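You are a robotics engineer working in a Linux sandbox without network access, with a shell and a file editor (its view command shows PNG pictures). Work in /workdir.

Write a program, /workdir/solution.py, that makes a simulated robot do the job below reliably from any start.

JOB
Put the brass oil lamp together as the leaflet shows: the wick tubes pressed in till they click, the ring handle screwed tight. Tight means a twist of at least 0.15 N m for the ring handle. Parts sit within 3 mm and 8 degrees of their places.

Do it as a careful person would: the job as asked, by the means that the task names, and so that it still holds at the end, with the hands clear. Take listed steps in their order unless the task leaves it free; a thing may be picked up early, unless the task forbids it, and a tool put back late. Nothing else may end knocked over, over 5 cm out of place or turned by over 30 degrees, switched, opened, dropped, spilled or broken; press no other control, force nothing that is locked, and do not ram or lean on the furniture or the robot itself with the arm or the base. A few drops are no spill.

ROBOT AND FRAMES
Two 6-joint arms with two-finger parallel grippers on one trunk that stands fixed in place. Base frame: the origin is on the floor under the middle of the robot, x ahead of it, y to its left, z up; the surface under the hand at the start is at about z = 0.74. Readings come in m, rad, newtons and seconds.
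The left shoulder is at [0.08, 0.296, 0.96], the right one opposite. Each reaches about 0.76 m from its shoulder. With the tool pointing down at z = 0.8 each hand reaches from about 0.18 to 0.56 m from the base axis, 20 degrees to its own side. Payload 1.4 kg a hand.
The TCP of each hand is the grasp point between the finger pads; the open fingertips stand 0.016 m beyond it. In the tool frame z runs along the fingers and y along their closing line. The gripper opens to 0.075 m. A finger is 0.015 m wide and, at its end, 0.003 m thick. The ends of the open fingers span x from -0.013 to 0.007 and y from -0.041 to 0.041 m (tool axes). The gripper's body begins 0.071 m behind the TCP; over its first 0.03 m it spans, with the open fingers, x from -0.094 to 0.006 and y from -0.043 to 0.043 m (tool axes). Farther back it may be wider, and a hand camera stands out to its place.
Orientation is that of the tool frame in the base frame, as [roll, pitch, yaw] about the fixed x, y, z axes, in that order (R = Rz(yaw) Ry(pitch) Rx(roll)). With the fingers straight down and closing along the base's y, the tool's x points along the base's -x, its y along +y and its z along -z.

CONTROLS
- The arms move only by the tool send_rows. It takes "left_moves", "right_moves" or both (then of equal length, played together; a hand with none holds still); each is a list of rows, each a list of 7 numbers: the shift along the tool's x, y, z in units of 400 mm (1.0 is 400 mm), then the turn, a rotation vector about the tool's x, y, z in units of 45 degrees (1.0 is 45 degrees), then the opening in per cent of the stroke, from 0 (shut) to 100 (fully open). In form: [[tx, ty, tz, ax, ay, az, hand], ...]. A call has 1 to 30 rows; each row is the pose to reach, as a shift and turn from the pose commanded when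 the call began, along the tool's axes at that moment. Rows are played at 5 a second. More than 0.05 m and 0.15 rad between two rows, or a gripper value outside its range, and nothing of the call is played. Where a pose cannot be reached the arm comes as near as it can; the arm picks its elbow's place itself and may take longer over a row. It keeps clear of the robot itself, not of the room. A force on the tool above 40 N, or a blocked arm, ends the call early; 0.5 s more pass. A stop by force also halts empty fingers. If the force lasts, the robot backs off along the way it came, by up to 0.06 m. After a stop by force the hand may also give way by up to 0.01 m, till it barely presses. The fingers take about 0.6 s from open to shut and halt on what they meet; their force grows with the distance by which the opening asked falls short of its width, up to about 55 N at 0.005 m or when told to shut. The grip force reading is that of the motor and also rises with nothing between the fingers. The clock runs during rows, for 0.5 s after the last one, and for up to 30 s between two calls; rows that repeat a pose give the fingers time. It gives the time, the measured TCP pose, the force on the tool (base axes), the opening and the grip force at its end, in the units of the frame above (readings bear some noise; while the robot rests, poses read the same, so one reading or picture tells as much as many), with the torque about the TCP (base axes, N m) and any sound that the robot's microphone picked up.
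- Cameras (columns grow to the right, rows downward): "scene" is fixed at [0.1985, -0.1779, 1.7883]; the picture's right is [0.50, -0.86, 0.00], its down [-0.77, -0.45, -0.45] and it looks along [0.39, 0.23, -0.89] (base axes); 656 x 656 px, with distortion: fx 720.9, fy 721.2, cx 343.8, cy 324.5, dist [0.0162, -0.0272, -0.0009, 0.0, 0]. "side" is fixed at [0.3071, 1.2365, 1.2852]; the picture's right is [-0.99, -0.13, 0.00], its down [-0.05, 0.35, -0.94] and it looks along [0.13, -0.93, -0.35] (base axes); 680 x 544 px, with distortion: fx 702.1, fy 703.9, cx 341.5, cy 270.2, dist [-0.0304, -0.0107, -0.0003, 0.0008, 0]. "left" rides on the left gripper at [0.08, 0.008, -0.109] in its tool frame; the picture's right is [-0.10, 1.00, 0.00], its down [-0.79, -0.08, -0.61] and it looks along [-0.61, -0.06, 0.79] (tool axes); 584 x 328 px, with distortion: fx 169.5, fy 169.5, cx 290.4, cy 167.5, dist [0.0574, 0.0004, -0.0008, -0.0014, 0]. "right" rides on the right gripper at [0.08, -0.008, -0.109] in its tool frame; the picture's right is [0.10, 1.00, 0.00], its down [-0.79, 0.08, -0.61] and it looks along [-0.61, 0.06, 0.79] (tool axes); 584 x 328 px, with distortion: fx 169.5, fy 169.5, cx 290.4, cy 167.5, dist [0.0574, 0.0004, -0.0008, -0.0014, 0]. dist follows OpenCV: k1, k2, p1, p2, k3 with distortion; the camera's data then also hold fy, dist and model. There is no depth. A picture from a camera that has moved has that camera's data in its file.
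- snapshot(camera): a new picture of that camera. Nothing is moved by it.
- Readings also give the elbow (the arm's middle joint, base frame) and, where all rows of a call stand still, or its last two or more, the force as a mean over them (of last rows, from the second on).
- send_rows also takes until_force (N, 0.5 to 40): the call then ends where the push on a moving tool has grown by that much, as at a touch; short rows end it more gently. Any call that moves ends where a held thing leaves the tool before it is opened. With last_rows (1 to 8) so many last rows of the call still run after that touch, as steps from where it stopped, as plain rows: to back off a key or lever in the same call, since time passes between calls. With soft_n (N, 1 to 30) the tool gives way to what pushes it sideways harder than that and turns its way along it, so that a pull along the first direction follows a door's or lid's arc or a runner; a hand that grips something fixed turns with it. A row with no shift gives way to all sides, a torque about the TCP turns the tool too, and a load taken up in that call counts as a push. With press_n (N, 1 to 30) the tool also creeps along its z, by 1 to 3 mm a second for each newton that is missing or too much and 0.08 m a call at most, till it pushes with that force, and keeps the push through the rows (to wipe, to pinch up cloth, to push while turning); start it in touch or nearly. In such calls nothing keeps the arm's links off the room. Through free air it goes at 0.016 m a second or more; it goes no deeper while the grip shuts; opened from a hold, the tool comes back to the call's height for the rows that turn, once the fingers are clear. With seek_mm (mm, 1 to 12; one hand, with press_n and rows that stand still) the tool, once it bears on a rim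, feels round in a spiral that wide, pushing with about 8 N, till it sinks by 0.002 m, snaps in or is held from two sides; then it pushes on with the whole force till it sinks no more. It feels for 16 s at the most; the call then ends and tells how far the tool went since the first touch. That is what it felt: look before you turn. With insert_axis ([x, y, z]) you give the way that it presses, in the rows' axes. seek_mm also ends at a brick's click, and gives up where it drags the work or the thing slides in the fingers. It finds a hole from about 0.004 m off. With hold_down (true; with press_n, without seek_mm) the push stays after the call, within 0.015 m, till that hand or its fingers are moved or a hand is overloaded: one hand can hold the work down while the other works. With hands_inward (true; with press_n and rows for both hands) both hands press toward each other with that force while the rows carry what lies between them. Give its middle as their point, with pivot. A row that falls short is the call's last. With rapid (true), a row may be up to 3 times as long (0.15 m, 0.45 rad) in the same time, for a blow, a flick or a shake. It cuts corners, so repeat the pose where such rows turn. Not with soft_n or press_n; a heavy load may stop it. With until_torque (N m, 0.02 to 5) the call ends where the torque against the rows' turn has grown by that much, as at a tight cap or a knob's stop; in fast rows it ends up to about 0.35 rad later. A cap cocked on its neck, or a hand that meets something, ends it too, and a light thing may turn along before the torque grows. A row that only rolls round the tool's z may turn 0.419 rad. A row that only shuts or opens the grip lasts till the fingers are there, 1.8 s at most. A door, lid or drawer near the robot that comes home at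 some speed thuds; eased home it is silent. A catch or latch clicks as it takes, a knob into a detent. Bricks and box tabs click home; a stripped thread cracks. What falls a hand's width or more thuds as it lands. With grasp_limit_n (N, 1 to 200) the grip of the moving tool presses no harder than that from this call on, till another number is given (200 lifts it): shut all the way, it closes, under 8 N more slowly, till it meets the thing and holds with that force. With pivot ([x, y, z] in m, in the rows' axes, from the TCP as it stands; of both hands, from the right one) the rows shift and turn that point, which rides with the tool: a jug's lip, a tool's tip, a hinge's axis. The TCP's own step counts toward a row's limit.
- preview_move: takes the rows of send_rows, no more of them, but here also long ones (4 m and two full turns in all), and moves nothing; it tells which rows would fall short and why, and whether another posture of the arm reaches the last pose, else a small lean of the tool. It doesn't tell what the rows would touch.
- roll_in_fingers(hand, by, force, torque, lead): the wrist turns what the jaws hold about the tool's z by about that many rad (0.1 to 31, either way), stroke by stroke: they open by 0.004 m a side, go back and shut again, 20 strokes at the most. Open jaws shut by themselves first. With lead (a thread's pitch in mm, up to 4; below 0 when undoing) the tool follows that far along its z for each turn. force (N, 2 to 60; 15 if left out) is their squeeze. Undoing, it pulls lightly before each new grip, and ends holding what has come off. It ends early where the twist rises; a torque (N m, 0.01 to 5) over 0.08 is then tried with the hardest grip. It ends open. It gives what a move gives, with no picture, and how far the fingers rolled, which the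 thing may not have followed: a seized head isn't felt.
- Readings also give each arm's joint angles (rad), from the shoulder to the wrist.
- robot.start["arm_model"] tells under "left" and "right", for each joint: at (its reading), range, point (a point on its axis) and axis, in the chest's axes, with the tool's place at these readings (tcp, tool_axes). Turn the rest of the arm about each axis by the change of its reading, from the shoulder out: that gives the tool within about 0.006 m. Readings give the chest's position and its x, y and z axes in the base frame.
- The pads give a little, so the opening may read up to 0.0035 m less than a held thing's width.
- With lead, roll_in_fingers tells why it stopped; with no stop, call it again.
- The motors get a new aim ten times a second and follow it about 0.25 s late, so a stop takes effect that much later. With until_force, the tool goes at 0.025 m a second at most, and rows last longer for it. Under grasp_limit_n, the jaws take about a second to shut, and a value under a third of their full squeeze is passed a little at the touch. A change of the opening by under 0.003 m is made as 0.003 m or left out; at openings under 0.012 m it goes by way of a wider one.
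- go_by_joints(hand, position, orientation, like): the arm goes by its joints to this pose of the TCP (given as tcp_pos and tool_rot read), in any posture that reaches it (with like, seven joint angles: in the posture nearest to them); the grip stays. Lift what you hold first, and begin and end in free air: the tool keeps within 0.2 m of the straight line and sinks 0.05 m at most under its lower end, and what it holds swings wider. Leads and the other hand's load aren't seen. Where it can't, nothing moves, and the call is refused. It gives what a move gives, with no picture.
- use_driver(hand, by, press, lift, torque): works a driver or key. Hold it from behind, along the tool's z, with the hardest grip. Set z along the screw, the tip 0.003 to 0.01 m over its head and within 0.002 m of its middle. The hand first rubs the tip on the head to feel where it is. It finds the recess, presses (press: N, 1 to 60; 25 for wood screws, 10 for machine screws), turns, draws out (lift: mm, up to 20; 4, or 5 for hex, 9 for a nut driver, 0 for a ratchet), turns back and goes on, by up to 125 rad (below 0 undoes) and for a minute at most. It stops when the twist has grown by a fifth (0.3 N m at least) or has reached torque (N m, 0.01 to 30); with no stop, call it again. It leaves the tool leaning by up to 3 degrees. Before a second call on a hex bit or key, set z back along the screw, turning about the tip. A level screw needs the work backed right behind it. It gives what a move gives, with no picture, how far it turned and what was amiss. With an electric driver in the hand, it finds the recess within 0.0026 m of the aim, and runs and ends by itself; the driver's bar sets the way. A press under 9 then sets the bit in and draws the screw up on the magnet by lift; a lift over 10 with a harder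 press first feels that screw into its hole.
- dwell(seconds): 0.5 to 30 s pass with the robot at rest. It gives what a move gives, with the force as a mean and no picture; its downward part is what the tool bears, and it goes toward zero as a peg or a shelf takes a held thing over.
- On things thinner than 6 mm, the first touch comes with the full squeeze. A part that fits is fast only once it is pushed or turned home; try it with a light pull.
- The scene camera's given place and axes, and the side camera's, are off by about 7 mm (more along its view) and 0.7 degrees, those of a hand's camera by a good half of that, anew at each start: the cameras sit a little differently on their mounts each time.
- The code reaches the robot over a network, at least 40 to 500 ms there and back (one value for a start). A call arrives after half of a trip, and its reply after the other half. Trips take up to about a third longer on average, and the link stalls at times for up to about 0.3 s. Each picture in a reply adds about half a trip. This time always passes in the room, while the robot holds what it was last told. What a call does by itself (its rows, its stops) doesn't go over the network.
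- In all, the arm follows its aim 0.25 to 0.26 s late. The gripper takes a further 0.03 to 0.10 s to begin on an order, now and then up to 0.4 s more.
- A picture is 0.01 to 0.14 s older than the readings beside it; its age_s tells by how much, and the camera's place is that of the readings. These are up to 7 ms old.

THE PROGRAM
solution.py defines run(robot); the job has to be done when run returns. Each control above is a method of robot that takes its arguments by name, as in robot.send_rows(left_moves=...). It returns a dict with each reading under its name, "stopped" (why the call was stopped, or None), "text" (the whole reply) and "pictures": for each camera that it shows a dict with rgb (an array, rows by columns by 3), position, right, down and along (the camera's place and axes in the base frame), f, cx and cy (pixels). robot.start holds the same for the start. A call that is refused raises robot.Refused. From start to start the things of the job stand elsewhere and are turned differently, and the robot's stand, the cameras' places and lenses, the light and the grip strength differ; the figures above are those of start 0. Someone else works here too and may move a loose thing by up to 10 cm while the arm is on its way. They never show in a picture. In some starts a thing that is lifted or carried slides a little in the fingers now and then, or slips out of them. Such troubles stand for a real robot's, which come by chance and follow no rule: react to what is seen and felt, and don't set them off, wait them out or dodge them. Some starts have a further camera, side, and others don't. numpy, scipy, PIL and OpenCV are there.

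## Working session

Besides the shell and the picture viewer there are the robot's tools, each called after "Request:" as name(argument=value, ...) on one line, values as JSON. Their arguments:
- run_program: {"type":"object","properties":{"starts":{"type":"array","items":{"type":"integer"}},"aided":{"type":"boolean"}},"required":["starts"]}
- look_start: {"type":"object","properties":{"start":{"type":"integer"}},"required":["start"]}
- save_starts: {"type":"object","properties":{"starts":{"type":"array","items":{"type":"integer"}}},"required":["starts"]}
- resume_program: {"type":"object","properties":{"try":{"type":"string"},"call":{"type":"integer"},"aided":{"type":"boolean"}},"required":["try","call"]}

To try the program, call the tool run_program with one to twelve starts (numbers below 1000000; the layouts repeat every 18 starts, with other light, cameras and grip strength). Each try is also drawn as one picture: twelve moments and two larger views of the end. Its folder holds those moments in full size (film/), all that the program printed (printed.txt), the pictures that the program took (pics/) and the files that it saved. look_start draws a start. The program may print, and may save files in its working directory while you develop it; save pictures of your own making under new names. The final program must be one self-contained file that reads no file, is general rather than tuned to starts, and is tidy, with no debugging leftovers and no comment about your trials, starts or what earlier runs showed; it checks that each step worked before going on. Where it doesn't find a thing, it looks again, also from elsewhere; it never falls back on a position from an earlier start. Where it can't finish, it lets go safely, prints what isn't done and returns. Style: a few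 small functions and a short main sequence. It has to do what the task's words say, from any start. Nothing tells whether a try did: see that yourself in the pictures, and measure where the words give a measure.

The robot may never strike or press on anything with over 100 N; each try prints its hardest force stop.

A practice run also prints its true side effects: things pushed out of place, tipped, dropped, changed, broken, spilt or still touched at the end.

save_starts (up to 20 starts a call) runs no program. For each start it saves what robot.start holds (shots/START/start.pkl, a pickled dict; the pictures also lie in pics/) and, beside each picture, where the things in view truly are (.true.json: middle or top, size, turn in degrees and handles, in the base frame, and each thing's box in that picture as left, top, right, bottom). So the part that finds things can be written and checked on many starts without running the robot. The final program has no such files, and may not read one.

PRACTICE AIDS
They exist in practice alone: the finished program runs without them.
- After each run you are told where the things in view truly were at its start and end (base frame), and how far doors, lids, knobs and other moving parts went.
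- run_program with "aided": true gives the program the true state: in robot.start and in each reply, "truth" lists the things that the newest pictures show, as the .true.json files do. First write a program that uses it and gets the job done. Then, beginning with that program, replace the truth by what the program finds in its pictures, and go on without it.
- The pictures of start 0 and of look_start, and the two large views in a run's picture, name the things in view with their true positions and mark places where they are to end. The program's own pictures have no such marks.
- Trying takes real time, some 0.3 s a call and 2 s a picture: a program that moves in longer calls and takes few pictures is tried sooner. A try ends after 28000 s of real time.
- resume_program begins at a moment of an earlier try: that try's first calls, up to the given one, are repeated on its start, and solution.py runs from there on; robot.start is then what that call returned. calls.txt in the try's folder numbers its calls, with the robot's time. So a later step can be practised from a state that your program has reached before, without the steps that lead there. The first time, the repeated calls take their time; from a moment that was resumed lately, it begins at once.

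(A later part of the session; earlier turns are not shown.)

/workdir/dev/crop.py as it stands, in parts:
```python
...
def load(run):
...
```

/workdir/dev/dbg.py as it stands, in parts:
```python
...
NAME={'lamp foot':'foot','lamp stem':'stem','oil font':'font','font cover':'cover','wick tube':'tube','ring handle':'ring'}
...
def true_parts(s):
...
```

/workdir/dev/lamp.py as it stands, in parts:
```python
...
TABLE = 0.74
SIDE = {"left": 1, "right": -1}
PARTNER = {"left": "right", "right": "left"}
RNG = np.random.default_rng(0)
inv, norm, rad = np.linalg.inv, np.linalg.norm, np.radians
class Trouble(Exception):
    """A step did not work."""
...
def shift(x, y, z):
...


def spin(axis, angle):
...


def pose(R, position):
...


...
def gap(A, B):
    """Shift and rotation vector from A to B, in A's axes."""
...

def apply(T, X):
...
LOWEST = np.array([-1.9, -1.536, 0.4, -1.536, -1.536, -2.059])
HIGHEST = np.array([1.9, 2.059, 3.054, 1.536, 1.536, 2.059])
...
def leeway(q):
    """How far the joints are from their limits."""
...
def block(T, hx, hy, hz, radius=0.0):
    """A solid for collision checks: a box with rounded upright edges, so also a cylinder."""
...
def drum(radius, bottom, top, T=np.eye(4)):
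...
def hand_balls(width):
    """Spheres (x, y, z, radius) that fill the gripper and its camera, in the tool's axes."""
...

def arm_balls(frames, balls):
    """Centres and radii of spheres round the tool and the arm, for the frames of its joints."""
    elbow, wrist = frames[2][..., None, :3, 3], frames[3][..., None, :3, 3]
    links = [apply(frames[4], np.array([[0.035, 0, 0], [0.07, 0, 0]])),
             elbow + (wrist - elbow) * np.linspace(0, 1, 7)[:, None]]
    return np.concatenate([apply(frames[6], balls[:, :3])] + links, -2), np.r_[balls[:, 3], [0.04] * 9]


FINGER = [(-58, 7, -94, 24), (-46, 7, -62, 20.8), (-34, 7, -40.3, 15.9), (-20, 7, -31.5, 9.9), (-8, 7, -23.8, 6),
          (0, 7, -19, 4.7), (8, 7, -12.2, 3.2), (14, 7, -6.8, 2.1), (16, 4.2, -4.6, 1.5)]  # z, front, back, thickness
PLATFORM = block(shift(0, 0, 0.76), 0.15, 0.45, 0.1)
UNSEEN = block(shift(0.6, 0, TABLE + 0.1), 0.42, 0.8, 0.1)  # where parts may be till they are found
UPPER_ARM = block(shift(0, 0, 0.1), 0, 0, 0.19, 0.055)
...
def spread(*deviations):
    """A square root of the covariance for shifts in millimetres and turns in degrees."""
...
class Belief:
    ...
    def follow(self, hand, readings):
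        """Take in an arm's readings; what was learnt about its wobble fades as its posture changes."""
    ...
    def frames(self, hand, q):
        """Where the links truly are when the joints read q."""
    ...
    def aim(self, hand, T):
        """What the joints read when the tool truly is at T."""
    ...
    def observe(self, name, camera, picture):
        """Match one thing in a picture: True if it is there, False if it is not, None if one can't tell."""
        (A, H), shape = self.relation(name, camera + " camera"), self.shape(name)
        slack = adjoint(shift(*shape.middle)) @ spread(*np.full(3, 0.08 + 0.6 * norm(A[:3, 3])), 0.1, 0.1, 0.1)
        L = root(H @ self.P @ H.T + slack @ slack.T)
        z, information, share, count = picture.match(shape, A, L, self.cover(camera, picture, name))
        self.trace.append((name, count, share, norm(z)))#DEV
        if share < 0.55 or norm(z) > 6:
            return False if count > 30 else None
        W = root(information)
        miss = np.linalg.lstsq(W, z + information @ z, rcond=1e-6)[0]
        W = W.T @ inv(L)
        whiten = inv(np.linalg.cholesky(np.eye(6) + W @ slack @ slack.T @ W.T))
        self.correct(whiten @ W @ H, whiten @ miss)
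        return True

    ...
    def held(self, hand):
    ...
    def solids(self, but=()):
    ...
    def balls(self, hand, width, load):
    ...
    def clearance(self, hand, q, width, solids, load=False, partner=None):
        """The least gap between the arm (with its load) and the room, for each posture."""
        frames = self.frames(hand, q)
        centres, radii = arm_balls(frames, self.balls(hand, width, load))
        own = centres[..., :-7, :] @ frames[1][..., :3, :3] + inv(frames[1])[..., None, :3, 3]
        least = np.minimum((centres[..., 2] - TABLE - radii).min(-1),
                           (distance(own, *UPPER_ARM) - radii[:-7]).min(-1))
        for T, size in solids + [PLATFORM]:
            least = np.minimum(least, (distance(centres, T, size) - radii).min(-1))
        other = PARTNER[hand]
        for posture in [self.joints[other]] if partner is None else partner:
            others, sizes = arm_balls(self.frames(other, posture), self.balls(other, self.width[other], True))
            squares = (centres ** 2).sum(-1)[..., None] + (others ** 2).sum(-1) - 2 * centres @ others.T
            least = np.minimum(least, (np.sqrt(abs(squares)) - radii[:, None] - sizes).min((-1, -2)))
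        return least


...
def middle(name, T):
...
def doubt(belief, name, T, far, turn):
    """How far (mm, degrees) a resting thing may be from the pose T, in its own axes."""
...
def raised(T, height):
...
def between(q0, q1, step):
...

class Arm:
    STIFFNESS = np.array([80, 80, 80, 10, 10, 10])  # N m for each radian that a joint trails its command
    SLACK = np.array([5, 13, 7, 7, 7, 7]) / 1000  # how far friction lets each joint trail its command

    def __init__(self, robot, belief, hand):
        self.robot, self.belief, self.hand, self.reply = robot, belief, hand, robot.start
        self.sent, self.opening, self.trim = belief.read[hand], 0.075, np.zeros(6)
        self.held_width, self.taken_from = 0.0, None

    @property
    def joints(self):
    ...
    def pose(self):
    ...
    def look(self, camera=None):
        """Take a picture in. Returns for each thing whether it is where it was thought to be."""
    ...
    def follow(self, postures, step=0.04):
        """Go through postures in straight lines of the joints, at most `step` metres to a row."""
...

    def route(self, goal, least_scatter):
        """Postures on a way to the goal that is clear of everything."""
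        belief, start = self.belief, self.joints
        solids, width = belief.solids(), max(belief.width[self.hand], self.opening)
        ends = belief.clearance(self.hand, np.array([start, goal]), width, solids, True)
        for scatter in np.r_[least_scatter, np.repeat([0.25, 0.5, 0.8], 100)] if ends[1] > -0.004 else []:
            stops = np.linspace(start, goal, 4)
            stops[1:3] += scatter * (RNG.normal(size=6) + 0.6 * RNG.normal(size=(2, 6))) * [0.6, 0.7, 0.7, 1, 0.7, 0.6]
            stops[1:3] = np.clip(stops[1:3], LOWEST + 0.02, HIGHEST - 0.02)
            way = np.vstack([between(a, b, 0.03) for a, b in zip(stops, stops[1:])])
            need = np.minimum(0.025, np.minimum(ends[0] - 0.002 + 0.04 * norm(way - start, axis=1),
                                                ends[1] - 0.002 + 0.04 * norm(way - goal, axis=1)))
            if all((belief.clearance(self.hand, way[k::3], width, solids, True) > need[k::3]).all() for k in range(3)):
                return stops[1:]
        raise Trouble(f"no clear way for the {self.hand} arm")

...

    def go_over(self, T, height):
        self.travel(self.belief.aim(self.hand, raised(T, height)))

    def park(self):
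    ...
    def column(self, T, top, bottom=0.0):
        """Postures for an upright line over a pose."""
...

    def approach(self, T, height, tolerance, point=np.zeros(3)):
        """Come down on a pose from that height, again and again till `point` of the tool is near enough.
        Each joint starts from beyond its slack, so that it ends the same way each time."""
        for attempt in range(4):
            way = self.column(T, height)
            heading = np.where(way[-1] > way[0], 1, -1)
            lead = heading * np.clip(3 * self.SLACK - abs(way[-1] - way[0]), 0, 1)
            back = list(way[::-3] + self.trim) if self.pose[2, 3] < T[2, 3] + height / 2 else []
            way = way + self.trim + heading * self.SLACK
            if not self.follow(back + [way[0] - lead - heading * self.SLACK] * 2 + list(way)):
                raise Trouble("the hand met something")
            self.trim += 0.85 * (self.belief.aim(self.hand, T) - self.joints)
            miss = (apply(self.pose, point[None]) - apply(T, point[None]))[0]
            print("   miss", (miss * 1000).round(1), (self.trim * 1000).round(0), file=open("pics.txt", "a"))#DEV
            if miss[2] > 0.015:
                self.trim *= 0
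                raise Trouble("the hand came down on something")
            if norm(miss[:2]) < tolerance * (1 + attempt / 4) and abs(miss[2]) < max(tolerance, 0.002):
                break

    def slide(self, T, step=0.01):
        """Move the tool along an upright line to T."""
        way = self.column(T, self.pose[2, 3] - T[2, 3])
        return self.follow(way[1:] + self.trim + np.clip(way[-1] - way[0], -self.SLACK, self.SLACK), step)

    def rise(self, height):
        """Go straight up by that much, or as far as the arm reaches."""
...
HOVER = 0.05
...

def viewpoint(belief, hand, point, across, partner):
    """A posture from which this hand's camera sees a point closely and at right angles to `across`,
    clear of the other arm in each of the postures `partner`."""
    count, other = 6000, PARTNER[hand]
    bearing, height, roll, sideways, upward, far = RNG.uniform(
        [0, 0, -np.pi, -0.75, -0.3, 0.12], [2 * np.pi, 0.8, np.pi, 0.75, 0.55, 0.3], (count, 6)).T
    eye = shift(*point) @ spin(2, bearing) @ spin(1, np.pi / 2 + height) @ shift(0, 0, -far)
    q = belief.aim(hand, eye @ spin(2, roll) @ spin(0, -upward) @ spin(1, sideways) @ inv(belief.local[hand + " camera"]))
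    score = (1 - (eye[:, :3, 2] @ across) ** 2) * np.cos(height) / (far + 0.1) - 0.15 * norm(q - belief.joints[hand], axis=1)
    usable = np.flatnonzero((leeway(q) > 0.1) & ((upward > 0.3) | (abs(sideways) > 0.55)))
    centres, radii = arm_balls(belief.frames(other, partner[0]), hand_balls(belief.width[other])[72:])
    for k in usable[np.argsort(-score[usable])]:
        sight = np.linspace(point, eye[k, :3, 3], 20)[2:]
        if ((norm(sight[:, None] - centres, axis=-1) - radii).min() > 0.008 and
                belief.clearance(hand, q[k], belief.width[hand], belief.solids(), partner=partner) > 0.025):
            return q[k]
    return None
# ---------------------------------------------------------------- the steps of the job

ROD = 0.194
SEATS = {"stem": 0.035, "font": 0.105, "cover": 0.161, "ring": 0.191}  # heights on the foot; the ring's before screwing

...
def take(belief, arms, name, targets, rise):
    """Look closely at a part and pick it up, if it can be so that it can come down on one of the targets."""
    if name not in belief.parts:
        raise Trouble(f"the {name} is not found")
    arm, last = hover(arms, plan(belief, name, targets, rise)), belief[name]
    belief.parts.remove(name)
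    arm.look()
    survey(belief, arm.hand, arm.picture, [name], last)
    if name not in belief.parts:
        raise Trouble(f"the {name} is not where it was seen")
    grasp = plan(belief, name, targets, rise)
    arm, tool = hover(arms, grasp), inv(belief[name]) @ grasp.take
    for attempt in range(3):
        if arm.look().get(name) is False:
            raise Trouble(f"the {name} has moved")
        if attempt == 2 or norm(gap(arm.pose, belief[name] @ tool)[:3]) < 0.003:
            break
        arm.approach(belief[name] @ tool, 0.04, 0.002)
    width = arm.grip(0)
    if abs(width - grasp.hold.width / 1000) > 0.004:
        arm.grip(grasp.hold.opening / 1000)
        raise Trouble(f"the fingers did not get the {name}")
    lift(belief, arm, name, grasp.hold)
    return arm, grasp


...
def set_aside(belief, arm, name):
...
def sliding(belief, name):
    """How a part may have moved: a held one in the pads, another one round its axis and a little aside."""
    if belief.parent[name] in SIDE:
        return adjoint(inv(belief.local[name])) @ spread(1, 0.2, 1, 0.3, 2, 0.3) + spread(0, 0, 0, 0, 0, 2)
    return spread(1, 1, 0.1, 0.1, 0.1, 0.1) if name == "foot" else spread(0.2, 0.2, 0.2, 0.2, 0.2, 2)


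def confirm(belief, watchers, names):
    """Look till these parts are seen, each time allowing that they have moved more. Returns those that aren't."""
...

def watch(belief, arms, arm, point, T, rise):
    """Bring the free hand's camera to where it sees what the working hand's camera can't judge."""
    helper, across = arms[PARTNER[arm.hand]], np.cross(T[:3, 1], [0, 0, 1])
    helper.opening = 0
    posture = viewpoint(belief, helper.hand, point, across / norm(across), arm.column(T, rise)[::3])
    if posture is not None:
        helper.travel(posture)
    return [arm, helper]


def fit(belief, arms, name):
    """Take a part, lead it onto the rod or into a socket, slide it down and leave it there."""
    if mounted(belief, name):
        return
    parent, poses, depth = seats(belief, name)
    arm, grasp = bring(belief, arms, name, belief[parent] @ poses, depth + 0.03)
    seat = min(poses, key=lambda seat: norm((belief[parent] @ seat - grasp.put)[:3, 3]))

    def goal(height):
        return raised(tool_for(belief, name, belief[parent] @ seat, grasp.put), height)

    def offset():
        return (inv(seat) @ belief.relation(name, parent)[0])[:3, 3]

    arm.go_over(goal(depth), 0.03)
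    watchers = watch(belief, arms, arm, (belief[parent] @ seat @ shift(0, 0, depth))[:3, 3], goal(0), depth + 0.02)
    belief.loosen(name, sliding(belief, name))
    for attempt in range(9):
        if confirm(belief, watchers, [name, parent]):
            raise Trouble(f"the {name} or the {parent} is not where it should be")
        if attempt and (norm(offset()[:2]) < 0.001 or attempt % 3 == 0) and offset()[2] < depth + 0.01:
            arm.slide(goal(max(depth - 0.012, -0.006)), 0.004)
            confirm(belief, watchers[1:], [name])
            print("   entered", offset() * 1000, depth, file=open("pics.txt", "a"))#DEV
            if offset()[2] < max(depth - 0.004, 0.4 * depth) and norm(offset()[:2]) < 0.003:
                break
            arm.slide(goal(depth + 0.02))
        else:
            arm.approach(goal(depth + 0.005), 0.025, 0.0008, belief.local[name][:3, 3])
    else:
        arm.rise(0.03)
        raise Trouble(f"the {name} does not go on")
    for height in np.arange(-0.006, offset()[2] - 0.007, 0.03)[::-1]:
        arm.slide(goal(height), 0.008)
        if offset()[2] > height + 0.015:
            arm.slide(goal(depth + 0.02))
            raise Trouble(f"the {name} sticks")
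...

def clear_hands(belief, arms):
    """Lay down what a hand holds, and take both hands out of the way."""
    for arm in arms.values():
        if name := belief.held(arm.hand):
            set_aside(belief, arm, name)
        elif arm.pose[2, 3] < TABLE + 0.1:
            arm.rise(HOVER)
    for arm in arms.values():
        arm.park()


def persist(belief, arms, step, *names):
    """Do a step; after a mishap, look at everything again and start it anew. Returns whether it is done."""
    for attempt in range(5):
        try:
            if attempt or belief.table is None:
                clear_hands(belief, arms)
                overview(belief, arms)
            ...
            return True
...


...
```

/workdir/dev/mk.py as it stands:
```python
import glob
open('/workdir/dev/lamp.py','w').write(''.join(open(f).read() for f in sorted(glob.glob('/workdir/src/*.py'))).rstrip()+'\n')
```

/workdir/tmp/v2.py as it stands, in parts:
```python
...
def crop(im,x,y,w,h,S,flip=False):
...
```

```bash
cd /workdir && cat > dev/ed.py <<'E'
import glob
def sub(k,a,b):
    p=glob.glob(f'/workdir/src/{k}_*.py')[0];s=open(p).read()
    assert s.count(a)==1,(k,s.count(a),a[:60])
    open(p,'w').write(s.replace(a,b))
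def swap(k,first,nxt,b):
    """replace from the line starting with `first` up to (not including) `nxt`"""
    p=glob.glob(f'/workdir/src/{k}_*.py')[0];s=open(p).read()
    assert s.count(first)==1,(k,s.count(first),first)
    i=s.index(first);j=s.index(nxt,i+1) if nxt else len(s)
    open(p,'w').write(s[:i]+b+s[j:])
E
cd dev && python - <<'E'
from ed import *
swap(1,"def arm_balls(","FINGER = ",'''def arm_balls(frames, balls):
    """Centres and radii of spheres round the tool, the wrist and (the last twelve) the arm's two long links."""
    shoulder, elbow, wrist = (frames[k][..., None, :3, 3] for k in (1, 2, 3))
    links = [apply(frames[4], np.array([[0.035, 0, 0], [0.07, 0, 0]]))]
    links += [end + (elbow - end) * np.linspace(0, 1, 6)[:, None] for end in (wrist, shoulder)]
    return np.concatenate([apply(frames[6], balls[:, :3])] + links, -2), np.r_[balls[:, 3], [0.04] * 8, [0.05] * 6]


''')
sub(1,"PLATFORM = block(shift(0, 0, 0.76), 0.15, 0.45, 0.1)\n",'''KEEP_OUT = [block(shift(0, 0, 0.76), 0.15, 0.45, 0.1), drum(75, 800, 2000, shift(-0.05, 0, 0)),  # platform, pole
            *(block(shift(0.5, side, TABLE), 0.8, 0.3, 0.2) for side in (1, -1))]  # the table's far ends
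''')
sub(3,"centres[..., :-7, :]","centres[..., :-12, :]")
sub(3,"radii[:-7]","radii[:-12]")
sub(3,"solids + [PLATFORM]","solids + KEEP_OUT")
sub(3,'''        if share < 0.55 or norm(z) > 6:
            return False if count > 30 else None
''','''        if share < (0.45 if count > 30 else 0.55) or norm(z) > 6:
            return False if count > 30 else None
''')
swap(5,"    def route(","    def go_over(",'''    def route(self, goal, detour):
        """Postures on a clear way to the goal: ways grow at random from both ends till two of them meet."""
        belief, ends = self.belief, np.array([self.joints, goal])
        room = belief.solids(), max(belief.width[self.hand], self.opening)
        gaps = belief.clearance(self.hand, ends, *room, load=True)

        def toward(a, b):
            way = between(a, b, 0.03)
            need = np.minimum((gaps - 0.002 + 0.04 * norm(way[:, None] - ends, axis=2)).min(1), 0.025)
            return np.vstack([a, way])[np.cumprod(belief.clearance(self.hand, way, *room, load=True) > need).sum()]

        trees = [[[ends[0]]], [[goal]]]
        for tries in range(detour, 500 if gaps[1] > -0.004 else 0):
            q = trees[tries % 2][RNG.integers(len(trees[tries % 2]))][-1]
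            q = np.clip(q + RNG.normal(size=6) * RNG.uniform(0.05, 0.6), LOWEST + 0.02, HIGHEST - 0.02) if tries else q
            for tree in trees[::-1 if tries % 2 else 1]:
                path, target = min(tree, key=lambda path: norm(path[-1] - q)), q
                q = toward(path[-1], target)
                tree.append(path + [q])
            if (q == target).all():
                return shortened(trees[0][-1] + trees[1][-1][::-1], toward)
        raise Trouble(f"no clear way for the {self.hand} arm")

    def travel(self, goal):
        self.trim *= 0
        if leeway(goal) < 0 or not any(self.follow(self.route(goal, detour)) for detour in (0, 2, 2)):
            raise Trouble(f"the {self.hand} arm does not get where it should")

''')
sub(5,'''class Arm:
''','''def shortened(stops, toward):
    """The stops after the first without those that can be left out."""
    way, k = [], 0
    while k < len(stops) - 1:
        k = next((j for j in range(len(stops) - 1, k + 1, -1) if (toward(stops[k], stops[j]) == stops[j]).all()), k + 1)
        way.append(stops[k])
    return way


class Arm:
''')
sub(5,"room = belief.solids(), max(belief.width[self.hand], self.opening)","room = max(belief.width[self.hand], self.opening), belief.solids()")
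swap(5,"    def approach(","    def slide(",'''    def approach(self, T, height, tolerance, point=np.zeros(3), early=0.0):
        """Come down on a pose from that height, again and again till `point` of the tool is near enough;
        the fingertips may meet the table by `early` too soon. Each joint starts from beyond its slack,
        so that it ends the same way each time."""
        for attempt in range(4):
            way = self.column(T, height)
            heading = np.where(way[-1] > way[0], 1, -1)
            lead = heading * np.clip(3 * self.SLACK - abs(way[-1] - way[0]), 0, 1)
            back = [*way[-2::-2], way[0]] if self.pose[2, 3] < T[2, 3] + height - 0.008 else []
            way = np.array([*back, *[way[0] - lead] * 2, *way + heading * self.SLACK])
            if not self.follow(way + self.trim):
                raise Trouble("the hand met something")
            miss = (apply(self.pose, point[None]) - apply(T, point[None]))[0]
            print("   miss", (miss * 1000).round(1), (self.trim * 1000).round(0), file=open("pics.txt", "a"))#DEV
            if miss[2] > 0.015:
                raise Trouble("the hand came down on something")
            excused = np.clip(miss[2], 0, early)
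            self.trim += 0.85 * (self.belief.aim(self.hand, raised(T, excused)) - self.joints)
            if norm(miss[:2]) < tolerance * (1 + attempt / 4) and abs(miss[2] - excused) < max(tolerance, 0.002):
                break

''')
swap(6,"def viewpoint(",None,'''def viewpoint(belief, hand, point, across, partner):
    """A posture from which this hand's camera sees a point closely, beside its own fingers and at right angles to
    `across`. The other arm passes through the postures `partner`; in the first it must not hide the point."""
    bearing, height, roll, sideways, upward, far = RNG.uniform(
        [0, 0, -np.pi, -0.65, -0.2, 0.12], [2 * np.pi, 0.8, np.pi, 0.65, 0.45, 0.3], (12000, 6)).T
    eyes = shift(*point) @ spin(2, bearing) @ spin(1, np.pi / 2 + height) @ shift(0, 0, -far)
    cameras = eyes @ spin(2, roll) @ spin(0, -upward) @ spin(1, sideways)
    q, other = belief.aim(hand, cameras @ inv(belief.local[hand + " camera"])), PARTNER[hand]
    score = (1 - (eyes[:, :3, 2] @ across) ** 2) * np.cos(height) ** 2 / (far + 0.1)
    score -= 0.15 * norm(q - belief.joints[hand], axis=1)
    usable = np.flatnonzero((leeway(q) > 0.1) & ((upward > 0.28) | (abs(sideways) > 0.5)))
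    centres, radii = arm_balls(belief.frames(other, partner[0]), hand_balls(belief.width[other]))
    for k in usable[np.argsort(-score[usable])]:
        sight = np.linspace(point, eyes[k, :3, 3], 30)[2:]
        if ((norm(sight[:, None] - centres, axis=-1) - radii).min() > 0.002 and
                belief.clearance(hand, q[k], belief.width[hand], belief.solids(), partner=partner) > 0.025):
            return q[k]
    return None


''')
sub(7,'''        if arm.look().get(name) is False:
            raise Trouble(f"the {name} has moved")
        if attempt == 2 or norm(gap(arm.pose, belief[name] @ tool)[:3]) < 0.003:
            break
        arm.approach(belief[name] @ tool, 0.04, 0.002)
''','''        if confirm(belief, [arm], [name]):
            raise Trouble(f"the {name} has moved")
        miss = (belief[name] @ tool - arm.pose)[:3, 3]
        if attempt == 2 or norm(miss[:2]) < 0.003 and -0.005 < miss[2] < 0.003:
            break
        arm.approach(belief[name] @ tool, 0.04, 0.0025, early=0.004)
''')
sub(7,'''    return spread(1, 1, 0.1, 0.1, 0.1, 0.1) if name == "foot" else spread(0.2, 0.2, 0.2, 0.2, 0.2, 2)
''','''    return spread(0.2, 0.2, 0.2, 0.2, 0.2, 2) if belief.parent[name] else doubt(belief, name, belief[name], 1, 2)
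''')
sub(7,'''a held one in the pads, another one round its axis and a little aside."""''','''a held one in the pads, a mounted one round its axis, a loose one on the table."""''')
swap(7,"def watch(","def fit(",'''def watch(belief, arms, arm, point, T, depth):
    """Bring the free hand's camera to where it sees what the working hand's camera can't judge."""
    helper, across = arms[PARTNER[arm.hand]], np.cross(T[:3, 1], [0, 0, 1])
    helper.opening = 0
    postures = np.r_[arm.column(T, 0.003, -depth)[::3], arm.column(T, 0.03)[::2]]
    posture = viewpoint(belief, helper.hand, point, across / norm(across), postures)
    if posture is not None:
        helper.travel(posture)
    return [arm, helper]


''')
sub(7,"goal(0), depth + 0.02)","goal(depth), depth)")
sub(7,"arm.approach(goal(depth + 0.005), 0.025, 0.0008, belief.local[name][:3, 3])",
 "arm.approach(goal(depth + 0.005 + 0.004 * (attempt == 0)), 0.021, 0.0008, belief.local[name][:3, 3])")
swap(7,"def clear_hands(","def persist(",'''def clear_hands(belief, arms):
    """Lay down what a hand holds, and take both hands out of the way."""
    for arm in sorted(arms.values(), key=lambda arm: (bool(belief.held(arm.hand)), RNG.random())):
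        if name := belief.held(arm.hand):
            set_aside(belief, arm, name)
        elif arm.pose[2, 3] < TABLE + 0.1:
            arm.rise(HOVER)
        arm.park()


''')
E
python mk.py; cat > ../tmp/r1.py <<'E'
import sys;sys.path.insert(0,'/workdir/dev')
from dbg import *
import time
B,st,_=pickle.load(open('/workdir/runs/030_start2/state_306.pkl','rb'))
C={c['n']:c for c in pickle.load(open('/workdir/runs/030_start2/calls.pkl','rb'))}
for h in SIDE:B.follow(h,C[316]['r'])
class R:start=C[316]['r']
a=Arm(R,B,'right');a.opening=0
for i in range(6):
    t=time.time();w=a.route(np.array([1.2914,0.7338,1.915,-1.0157,-1.3512,-0.0603]),0);print(len(w),round(time.time()-t,1),sum(norm(np.diff([a.joints]+w,axis=0),axis=1)).round(2))
E
OMP_NUM_THREADS=1 python ../tmp/r1.py
```

```text
4 1.7 4.78
4 1.2 4.0
4 1.2 3.34
3 1.1 4.0
4 0.7 4.1
3 1.0 4.69
```

```bash
cd /workdir/dev && python - <<'E'
from ed import *
sub(5,"                return shortened(trees[0][-1] + trees[1][-1][::-1], toward)\n",
"""                stops = trees[0][-1] + trees[1][-1][::-1]
                return np.repeat(stops if detour else shortened(stops, toward), 2, 0)
""")
E
python mk.py
```

```text
(no output)
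```

Request:
run_program(starts=[2,5,8], aided=true)

```text
start 2: the program ran to its end; ended at 893 s after 424 calls; force stops 0; side effects: none; picture: runs/031_start2/film.png
truly, at the start (base frame, m): lamp foot middle [0.493, -0.064, 0.837], turned 8.0 degrees; lamp stem middle [0.447, 0.246, 0.775], turned 118.0 degrees; oil font middle [0.526, 0.102, 0.768], turned 172.0 degrees; font cover middle [0.298, -0.244, 0.753], turned 54.0 degrees; wick tube middle [0.337, -0.097, 0.749], turned 60.0 degrees; wick tube middle [0.573, -0.207, 0.749], turned 137.0 degrees; wick tube middle [0.599, -0.284, 0.749], turned 112.0 degrees; ring handle middle [0.38, -0.394, 0.748], turned 27.0 degrees; parts board middle [0.46, -0.315, 0.753], turned -90.0 degrees
truly, at the end (base frame, m): lamp foot middle [0.325, 0.053, 0.837], turned 35.0 degrees; lamp stem middle [0.326, 0.053, 0.81], turned 63.0 degrees; oil font middle [0.331, 0.067, 0.873], turned 159.0 degrees; font cover middle [0.326, 0.053, 0.913], turned 71.0 degrees; wick tube middle [0.267, 0.044, 0.899], turned 81.0 degrees; wick tube middle [0.347, 0.109, 0.899], turned 168.0 degrees; wick tube middle [0.364, 0.007, 0.899], turned -61.0 degrees; ring handle middle [0.325, 0.053, 0.959], turned -55.0 degrees; parts board middle [0.46, -0.315, 0.753], turned -90.0 degrees
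Done.

start 5: the program ran to its end; ended at 1018 s after 486 calls; force stops 0; side effects: none; picture: runs/031_start5/film.png
truly, at the start (base frame, m): lamp foot middle [0.563, 0.068, 0.837], turned 41.0 degrees; lamp stem middle [0.547, 0.253, 0.775], turned 57.0 degrees; oil font middle [0.348, 0.276, 0.768], turned -158.0 degrees; font cover middle [0.554, -0.271, 0.753], turned -57.0 degrees; wick tube middle [0.47, 0.2, 0.749], turned -108.0 degrees; wick tube middle [0.39, 0.12, 0.749], turned -34.0 degrees; wick tube middle [0.434, 0.054, 0.749], turned 22.0 degrees; ring handle middle [0.6, -0.198, 0.755], turned -62.0 degrees; parts board middle [0.524, -0.147, 0.753], turned -64.0 degrees
truly, at the end (base frame, m): lamp foot middle [0.306, -0.01, 0.837], turned -1.0 degrees; lamp stem middle [0.305, -0.01, 0.81], turned 29.0 degrees; oil font middle [0.321, -0.01, 0.873], turned 92.0 degrees; font cover middle [0.306, -0.01, 0.913], turned -12.0 degrees; wick tube middle [0.366, -0.008, 0.899], turned 71.0 degrees; wick tube middle [0.278, -0.063, 0.899], turned -159.0 degrees; wick tube middle [0.274, 0.041, 0.899], turned 81.0 degrees; ring handle middle [0.306, -0.01, 0.959], turned 14.0 degrees
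the tube 2 does not go on
Done.

start 8: the program ran to its end; ended at 489 s after 321 calls; force stops 0; side effects: none; picture: runs/031_start8/film.png
truly, at the start (base frame, m): lamp foot middle [0.393, 0.325, 0.837], turned 29.0 degrees; lamp stem middle [0.461, -0.195, 0.775], turned -124.0 degrees; oil font middle [0.553, 0.087, 0.768], turned 3.0 degrees; font cover middle [0.361, 0.11, 0.753], turned -148.0 degrees; wick tube middle [0.231, -0.129, 0.749], turned -59.0 degrees; wick tube middle [0.435, -0.07, 0.749], turned -37.0 degrees; wick tube middle [0.494, -0.101, 0.749], turned 81.0 degrees; ring handle middle [0.438, -0.375, 0.762], turned -95.0 degrees; parts board middle [0.484, -0.314, 0.753], turned -85.0 degrees
truly, at the end (base frame, m): lamp foot middle [0.264, 0.012, 0.837], turned -70.0 degrees; lamp stem middle [0.264, 0.012, 0.81], turned -85.0 degrees; oil font middle [0.251, 0.005, 0.873], turned -61.0 degrees; font cover middle [0.264, 0.012, 0.913], turned -165.0 degrees; wick tube middle [0.212, -0.017, 0.899], turned -54.0 degrees; wick tube middle [0.316, -0.019, 0.899], turned -90.0 degrees; wick tube middle [0.266, 0.072, 0.899], turned 72.0 degrees; ring handle middle [0.438, -0.375, 0.762], turned -95.0 degrees; parts board middle [0.484, -0.314, 0.753], turned -85.0 degrees
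the font slipped out of the hand
no hand can take the ring
no hand can take the ring
no hand can take the ring
no hand can take the ring
no hand can take the ring
Not done: ring
```

```bash
cd /workdir && python dev/lg.py 31 -q; grep -h STEP runs/031_start2/pics.txt; for s in 2 5 8; do grep -c miss runs/031_start$s/pics.txt; grep -E "entered|seated" runs/031_start$s/pics.txt | tr -s ' ' | tr '\n' ';'; echo; done
```

```text
/workdir/runs/031_start2
  CALL 406 send_rows left stopped in row 27 (left hand): the torque grew by the amount asked; the commanded pose is now the measured one
   twist 0.29
   strokes 8 [-0.0001 -0.      0.1853]
END call 424 t 892 cpu 60
/workdir/runs/031_start5
 TROUBLE the tube 2 does not go on call 221
  CALL 272 send_rows right None right hand OOR: row 14 (row 14: the arm can't take that pose from this posture; short by 0.013 m and 0.035 rad)
  CALL 275 send_rows right stopped in row 11 (right hand): the arm was blocked; the commanded pose is now the measured one
  CALL 467 send_rows left stopped in row 8 (left hand): the torque grew by the amount asked; the commanded pose is now the measured one
   twist 0.28
   strokes 8 [-0.      0.0001  0.1865]
END call 486 t 1018 cpu 70
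/workdir/runs/031_start8
  CALL 59 send_rows right None right hand OOR: row 8 (row 8: joint 5 at its end (1 is at the shoulder); short by 0.006 m and 0.035 rad)
   TROUBLE the font slipped out of the hand call 94
    TROUBLE no hand can take the ring call 306
    TROUBLE no hand can take the ring call 312
    TROUBLE no hand can take the ring call 315
    TROUBLE no hand can take the ring call 318
    TROUBLE no hand can take the ring call 321
END call 321 t 483 cpu 59
STEP stand_foot call 0 t 0 cpu 0
STEP fit stem call 46 t 61 cpu 7
STEP fit font call 87 t 137 cpu 13
STEP plug tube 1 call 121 t 197 cpu 19
STEP plug tube 2 call 171 t 296 cpu 26
STEP plug tube 3 call 220 t 387 cpu 32
STEP fit cover call 266 t 481 cpu 39
STEP screw ring call 298 t 541 cpu 45
STEP clear_hands call 423 t 887 cpu 60
59
 entered [ 0.5328 0.7777 147.1495] 0.159; seated [ 0.0683 -0.0263 -0.0541]; entered [-0.7309 0.3787 76.3816] 0.08900000000000001; seated [-0.3496 0.2782 0.9201]; entered [0.0024 0.7994 1.6088] 0.01; seated [-0.2337 0.0681 0.7805]; entered [ 0.3113 -1.1957 1.6124] 0.01; seated [ 0.3301 -0.1415 3.4279]; entered [-0.3955 -0.1888 -0.2307] 0.01; seated [-0.0053 0.0143 0.1973]; entered [ 0.1167 0.158 21.0098] 0.033; seated [-0.3507 0.3143 0.4956]; entered [-0.3333 -0.0587 -0.3187] 0.0030000000000000027; seated [-0.1736 -0.224 -0.0595];
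83
 entered [ 1.2943 -1.1916 149.5842] 0.159; seated [ 0.0147 -0.123 -0.2861]; entered [-0.4231 -0.1083 72.8944] 0.08900000000000001; seated [0.0924 0.0797 1.2991]; entered [0.1662 0.1995 0.2474] 0.01; seated [ 0.0242 -0.3304 0.8084]; entered [-0.3657 2.108 6.7194] 0.01; entered [-0.5753 3.1741 6.9687] 0.01; entered [0.6435 0.8237 0.1466] 0.01; seated [-0. 0. -0.]; entered [ 0.1944 1.293 -0.0366] 0.01; seated [-0.9799 1.0534 0.6463]; entered [ 1.1516 -0.5446 19.6209] 0.033; seated [-0.0515 -0.1486 0.7414]; entered [0.145 0.2526 0.1782] 0.0030000000000000027; seated [-0.0303 -0.017 0.4351];
39
 entered [ 0.4845 -0.0197 146.6896] 0.159; seated [-0.0664 0.0687 0.1498]; entered [ 0.7858 -0.3073 78.9165] 0.08900000000000001; seated [ 0.1418 -0.2952 0.4862]; entered [-0.1928 0.5891 2.1845] 0.01; seated [-0.1177 0.2996 1.0412]; entered [ 0.0327 -0.8188 0.2991] 0.01; seated [-0.416 -0.1982 0.866 ]; entered [-0.909 0.0146 2.441 ] 0.01; seated [ 0.0747 -0.2901 0.7622]; entered [ 1.0083 0.1748 21.8214] 0.033; seated [0.2919 0.0194 0.3326];
```

```bash
cd /workdir && cat > dev/cl.py <<'E'
"""cl.py RUN_startS c0 c1 [names]: calls with readings and truth"""
import sys,glob,re
from dbg import *
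def q_of(r,h):
    a,s=r[h+'_joint angles'],SIDE[h];return np.array([-s*a[0],a[1],a[3],a[4],s*(a[5]-np.pi/2),s*a[6]])
if __name__=='__main__':
  C=pickle.load(open(f'/workdir/runs/{sys.argv[1]}/calls.pkl','rb'))
  for c in C:
    if int(sys.argv[2])<=c['n']<=int(sys.argv[3]):
        r,h=c['r'],c['hand'];tr=[(NAME.get(t['name']),t['centre'],t['yaw'],t['tilt']) for t in r.get('truth') or [] if NAME.get(t['name']) in sys.argv[4:]]
        print(c['n'],h[0],c['control'][:4],'%.0f'%r['time'],r[h+'_tcp_pos'],'q',q_of(r,h).round(2),'w%.1f'%(r[h+'_grip_width']*1000),'F',r[h+'_wrist_force'],'Mz',r[h+'_moment'][2],*tr)
E
python dev/cl.py 031_start2 403 422 foot ring | cut -c1-250
```

```text
403 l send 853 [0.3487, 0.08, 0.9452] q [-0.76  0.34  1.56  1.22 -0.02 -1.44] w75.0 F [-1.2, 1.0, 0.1] Mz 0.0 ('foot', [0.325, 0.053, 0.837], 35.0, 0) ('ring', [0.325, 0.053, 0.959], 54.0, 0)
404 l send 858 [0.2956, 0.0082, 0.948] q [-0.77  0.34  1.55  1.22 -0.02  1.7 ] w75.0 F [-1.5, 1.5, -0.8] Mz -0.03 ('foot', [0.325, 0.053, 0.837], 35.0, 0) ('ring', [0.325, 0.053, 0.959], 54.0, 0)
405 l send 860 [0.2958, 0.0086, 0.9483] q [-0.76  0.34  1.55  1.22 -0.02  1.69] w5.9 F [-0.1, -1.1, -0.5] Mz 0.06 ('foot', [0.325, 0.053, 0.837], 35.0, 0) ('ring', [0.325, 0.053, 0.959], 54.0, 0)
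406 l send 870 [0.2895, 0.079, 0.9453] q [-0.76  0.34  1.56  1.23 -0.01 -0.03] w5.7 F [0.6, 0.1, 0.6] Mz -0.02 ('foot', [0.325, 0.053, 0.837], 35.0, 0) ('ring', [0.325, 0.053, 0.959], -46.0, 0)
407 l go_b 871 [0.2895, 0.0792, 0.9454] q [-0.76  0.34  1.56  1.23 -0.01 -0.03] w5.7 F [-0.3, -0.6, 0.2] Mz -0.01 ('foot', [0.325, 0.053, 0.837], 35.0, 0) ('ring', [0.325, 0.053, 0.959], -46.0, 0)
408 l send 872 [0.2895, 0.0794, 0.9453] q [-0.76  0.34  1.56  1.23 -0.01 -0.04] w5.7 F [-1.3, 0.8, -0.1] Mz 0.05 ('foot', [0.325, 0.053, 0.837], 35.0, 0) ('ring', [0.325, 0.053, 0.959], -46.0, 0)
409 l send 873 [0.29, 0.0799, 0.9453] q [-0.76  0.34  1.56  1.23 -0.01 -0.05] w5.7 F [-1.3, -0.2, 0.5] Mz 0.16 ('foot', [0.325, 0.053, 0.837], 35.0, 0) ('ring', [0.325, 0.053, 0.959], -46.0, 0)
410 l send 874 [0.2903, 0.0803, 0.9453] q [-0.76  0.34  1.56  1.23 -0.01 -0.07] w5.7 F [-1.7, 1.7, -0.6] Mz 0.21 ('foot', [0.325, 0.053, 0.837], 35.0, 0) ('ring', [0.325, 0.053, 0.959], -46.0, 0)
411 l send 875 [0.2911, 0.0814, 0.9453] q [-0.76  0.34  1.56  1.23 -0.01 -0.08] w5.7 F [1.1, -1.6, -1.3] Mz 0.23 ('foot', [0.325, 0.053, 0.837], 35.0, 0) ('ring', [0.325, 0.053, 0.959], -47.0, 0)
412 l send 876 [0.2912, 0.0813, 0.9453] q [-0.76  0.34  1.56  1.23 -0.01 -0.1 ] w5.7 F [-1.3, -0.1, 0.4] Mz 0.19 ('foot', [0.325, 0.053, 0.837], 35.0, 0) ('ring', [0.325, 0.053, 0.959], -48.0, 0)
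413 l send 877 [0.2916, 0.0817, 0.9453] q [-0.76  0.34  1.56  1.23 -0.01 -0.12] w5.7 F [0.8, -1.1, -0.5] Mz 0.3 ('foot', [0.325, 0.053, 0.837], 35.0, 0) ('ring', [0.325, 0.053, 0.959], -49.0, 0)
414 l send 878 [0.293, 0.0828, 0.9454] q [-0.76  0.34  1.56  1.23 -0.01 -0.14] w5.7 F [-0.1, -0.5, -0.3] Mz 0.28 ('foot', [0.325, 0.053, 0.837], 35.0, 0) ('ring', [0.325, 0.053, 0.959], -50.0, 0)
415 l send 879 [0.2936, 0.0833, 0.9454] q [-0.76  0.34  1.56  1.23 -0.01 -0.16] w5.7 F [-1.4, -0.4, 0.1] Mz 0.34 ('foot', [0.325, 0.053, 0.837], 35.0, 0) ('ring', [0.325, 0.053, 0.959], -51.0, 0)
416 l send 880 [0.2938, 0.0835, 0.9453] q [-0.76  0.34  1.56  1.23 -0.01 -0.18] w5.7 F [-1.7, 0.8, -0.3] Mz 0.21 ('foot', [0.325, 0.053, 0.837], 35.0, 0) ('ring', [0.325, 0.053, 0.959], -52.0, 0)
417 l send 881 [0.2945, 0.084, 0.9453] q [-0.76  0.34  1.56  1.23 -0.01 -0.2 ] w5.7 F [-0.7, -0.9, 0.2] Mz 0.31 ('foot', [0.325, 0.053, 0.837], 35.0, 0) ('ring', [0.325, 0.053, 0.959], -53.0, 0)
418 l send 882 [0.2952, 0.0848, 0.9452] q [-0.76  0.34  1.56  1.23 -0.01 -0.22] w5.7 F [-1.6, 0.7, 0.0] Mz 0.28 ('foot', [0.325, 0.053, 0.837], 35.0, 0) ('ring', [0.325, 0.053, 0.959], -54.0, 0)
419 l send 883 [0.2963, 0.0852, 0.9454] q [-0.76  0.34  1.56  1.23 -0.01 -0.23] w5.7 F [-0.3, -0.2, 0.7] Mz 0.29 ('foot', [0.325, 0.053, 0.837], 35.0, 0) ('ring', [0.325, 0.053, 0.959], -55.0, 0)
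420 l go_b 884 [0.2962, 0.085, 0.9454] q [-0.76  0.34  1.56  1.23 -0.01 -0.23] w5.7 F [0.4, 0.7, 0.4] Mz 0.08 ('foot', [0.325, 0.053, 0.837], 35.0, 0) ('ring', [0.325, 0.053, 0.959], -55.0, 0)
421 l send 885 [0.2963, 0.0851, 0.9454] q [-0.76  0.34  1.56  1.23 -0.01 -0.23] w74.8 F [0.2, 0.5, 0.1] Mz 0.0 ('foot', [0.325, 0.053, 0.837], 35.0, 0) ('ring', [0.325, 0.053, 0.959], -55.0, 0)
422 l send 887 [0.2964, 0.0869, 0.9862] q [-0.76  0.34  1.4   1.4  -0.01 -0.23] w74.8 F [-2.1, 2.0, -1.9] Mz -0.05 ('foot', [0.325, 0.053, 0.837], 35.0, 0) ('ring', [0.325, 0.053, 0.959], -55.0, 0)
```

```bash
cd /workdir && python dev/lg.py 31 86 100 -p | sed -n '/start8/,$p'; python dev/cl.py 031_start8 86 98 font | cut -c1-220;  python dev/lg.py 31 296 307 -p | sed -n '/start8/,$p'
```

```text
/workdir/runs/031_start8
  > survey left call 87 t 116
   = font:1/1.05/0.0 font:313/0.90/1.2 | font(565,97,768)
  > plan font call 87 t 116
   = left (51, 45.5, 68, 68) 0 take [0.559 0.098 0.799] z [ 0.4  -0.12 -0.91] put (array([0.271, 0.01 , 0.904]), array([ 0.26, -0.33, -0.91])) cpu 0.3
   pic 22 left left:203/0.88/0.4 board:100/0.98/0.8 font:319/0.88/1.0 t1:26/0.73/1.0 t2:53/0.81/0.6
   miss [-0.6 -0.9  0.5] [ 0. -0. -0. -0. -0. -0.]
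   pic 23 left left:150/0.98/0.4 board:67/0.97/0.8 font:285/0.88/0.7 t2:65/0.88/0.8
  > lift left font call 92 t 122
   TROUBLE the font slipped out of the hand call 94
> clear_hands call 94 t 125
> overview call 95 t 129
  pic 24 scene board:181/0.88/0.7 foot:134/0.98/0.6 ring:107/0.80/0.5 cover:60/0.97/0.2 t1:30/0.80/0.3 t2:31/0.65/0.3 t3:27/0.67/0.4
 > survey scene call 96 t 129
  = font:1/0.91/0.0 font:175/0.86/0.2 | leaflet(794,14,873) foot(274,5,837) board(495,-323,749) font(573,70,768) ring(449,-392,737) cover(372,105,752) stem(273,6,810) tube 1(446,-77,749) tube 2(505,-1
  pic 25 left left:91/0.98/1.6 foot:15/0.80/0.6 font:182/0.77/0.6 cover:82/0.98/0.2
  pic 26 right right:201/1.00/0.3 board:123/0.93/0.8 ring:57/0.23/1.1 t1:43/0.77/0.9 t2:31/0.81/0.6
> fit font call 98 t 129
 > take font call 98 t 129
  > plan font call 98 t 129
   = left (51, 45.5, 68, 68) 0 take [0.568 0.073 0.798] z [ 0.43 -0.25 -0.87] put (array([0.271, 0.011, 0.903]), array([ 0.24, -0.44, -0.87])) cpu 0.2
   pic 27 left left:203/0.95/0.4 board:184/0.85/1.9 t1:106/0.85/1.1 t2:40/0.90/0.5 ring:167/0.07/1.1
  > survey left call 100 t 135
   = font:1/1.03/0.0 font:334/0.92/1.4 | font(573,70,768)
  > plan font call 100 t 135
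   = left (51, 45.5, 68, 68) 0 take [0.568 0.074 0.798] z [ 0.43 -0.26 -0.87] put (array([0.271, 0.011, 0.903]), array([ 0.24, -0.44, -0.87])) cpu 0.2
   pic 28 left left:203/0.95/0.4 board:186/0.86/3.8 font:342/0.90/2.5 t1:112/0.73/3.7 t2:40/0.75/2.6 ring:156/0.06/0.3
   miss [-0.6 -1.5  0.8] [ 0.  0. -0.  0. -0. -0.]
   pic 29 left left:192/0.93/0.2 board:172/0.83/1.8 font:348/0.78/1.3 t1:60/0.90/0.5 t2:51/0.84/0.8 ring:110/0.02/0.0
86 l send 116 [0.5514, 0.0993, 0.8527] q [-0.4   0.86  1.13  0.71  0.05  0.09] w67.9 F [-3.3, 0.7, 0.4] Mz -0.05 ('font', [0.553, 0.087, 0.768], 3.0, 0)
88 l send 118 [0.5509, 0.0995, 0.8506] q [-0.4   0.86  1.14  0.7   0.05  0.09] w67.9 F [2.0, -0.2, 0.8] Mz -0.06 ('font', [0.553, 0.087, 0.768], 3.0, 0)
90 l send 120 [0.5487, 0.0987, 0.7985] q [-0.4   0.91  1.25  0.53  0.06  0.1 ] w67.9 F [2.7, -0.5, 0.4] Mz -0.06 ('font', [0.553, 0.087, 0.768], 3.0, 0)
92 l send 122 [0.5519, 0.0989, 0.8026] q [-0.4   0.9   1.25  0.53  0.07  0.1 ] w45.6 F [-0.3, 0.9, 3.0] Mz -0.04 ('font', [0.556, 0.087, 0.768], 2.0, 0)
94 l go_b 125 [0.5651, 0.0949, 0.8662] q [-0.4   0.82  1.16  0.63  0.06  0.1 ] w0.0 F [0.2, 0.0, 0.0] Mz 0.01 ('font', [0.553, 0.064, 0.769], -31.0, 2)
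95 l send 129 [0.2404, 0.4419, 0.9997] q [ 0.64  0.    1.74  1.4   0.01 -0.13] w0.0 F [1.1, 0.7, 0.6] Mz 0.03 ('font', [0.553, 0.063, 0.768], -30.0, 0)
/workdir/runs/031_start8
 > let_go left cover foot call 299 t 463
  pic 96 left left:205/0.98/0.4 board:73/0.74/0.5 foot:93/1.00/0.4 font:109/0.86/1.8 cover:37/1.00/0.8 t1:14/0.86/0.6 ring:50/0.38/2.0
  pic 97 right right:91/0.96/0.8 foot:104/0.90/0.6 font:183/0.90/0.7 stem:55/0.96/0.3 cover:69/0.72/1.0 t1:46/0.85/0.3 t2:14/0.86/0.4
   seated [0.2919 0.0194 0.3326]
STEP screw ring call 306 t 468 cpu 52
> screw ring call 306 t 468
 > fit ring call 306 t 468
  > take ring call 306 t 468
   > plan ring call 306 t 468
    TROUBLE no hand can take the ring call 306
> clear_hands call 306 t 468
```

```bash
cd /workdir/dev && grep -n -m3 "ring:" ../runs/031_start8/pics.txt | cut -c1-600; python - <<'E'
from crop import *
d,L=load('031_start8')
for n in (2,3,10,20,24,26,60,98):
    T=L[n]['world']['ring'];print(n,L[n]['cam'],(middle('ring',T)*1000).round(),T[:3,2].round(2),T[:3,1].round(2))
T=true_parts(8)['ring'];print((middle('ring',T)*1000).round(),T[:3,2].round(2),T[:3,1].round(2))
E
python crop.py 031_start8 ring 30 3 24 26 27 98
```

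```text
6:  = leaflet:1/0.43/0.0 foot:1/0.90/0.0 foot:134/0.94/2.0 board:1/0.85/0.0 board:197/0.93/0.6 font:1/0.92/0.0 font:175/0.87/0.6 ring:1/0.83/0.0 ring:106/0.83/0.8 cover:1/0.92/0.0 cover:61/0.95/0.2 stem:1/0.87/0.0 stem:58/0.88/0.4 t1:1/0.91/0.0 t1:29/0.86/0.2 t2:1/0.90/0.0 t2:32/0.78/0.1 t3:1/0.89/0.0 t3:28/0.71/0.2 | leaflet(794,14,873) foot(409,317,837) board(505,-333,749) font(572,92,768) ring(460,-399,741) cover(377,99,752) stem(481,-211,775) tube 1(453,-84,749) tube 2(514,-115,749) tube 3(248,-144,749)
8:  pic 3 right right:183/0.96/1.2 board:98/0.93/1.6 stem:73/0.99/2.1 ring:36/0.11/0.5 t1:42/0.64/1.2 t2:31/0.84/0.6
29:   pic 9 left left:167/0.98/0.4 board:47/0.77/0.8 foot:202/0.97/1.6 font:279/0.83/0.8 stem:25/0.68/0.6 ring:46/0.30/2.2 t3:28/0.64/0.6 t1:22/0.77/0.5 t2:22/0.55/0.4
2 left [ 458. -398.  741.] [-0.96  0.27  0.12] [0.27 0.6  0.76]
3 right [ 455. -391.  741.] [-0.95  0.27  0.12] [0.27 0.6  0.75]
10 right [ 450. -391.  740.] [-0.95  0.28  0.13] [0.27 0.6  0.75]
20 left [ 449. -390.  740.] [-0.95  0.28  0.13] [0.28 0.61 0.75]
24 scene [ 449. -391.  737.] [-0.95  0.28  0.14] [0.29 0.59 0.75]
26 right [ 449. -391.  737.] [-0.95  0.28  0.14] [0.29 0.59 0.75]
60 left [ 449. -393.  737.] [-0.95  0.28  0.14] [0.29 0.59 0.75]
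98 scene [ 450. -393.  734.] [-0.95  0.29  0.16] [0.3  0.57 0.76]
[ 438. -375.  762.] [-0.94  0.08 -0.33] [-0.32  0.03  0.95]
```

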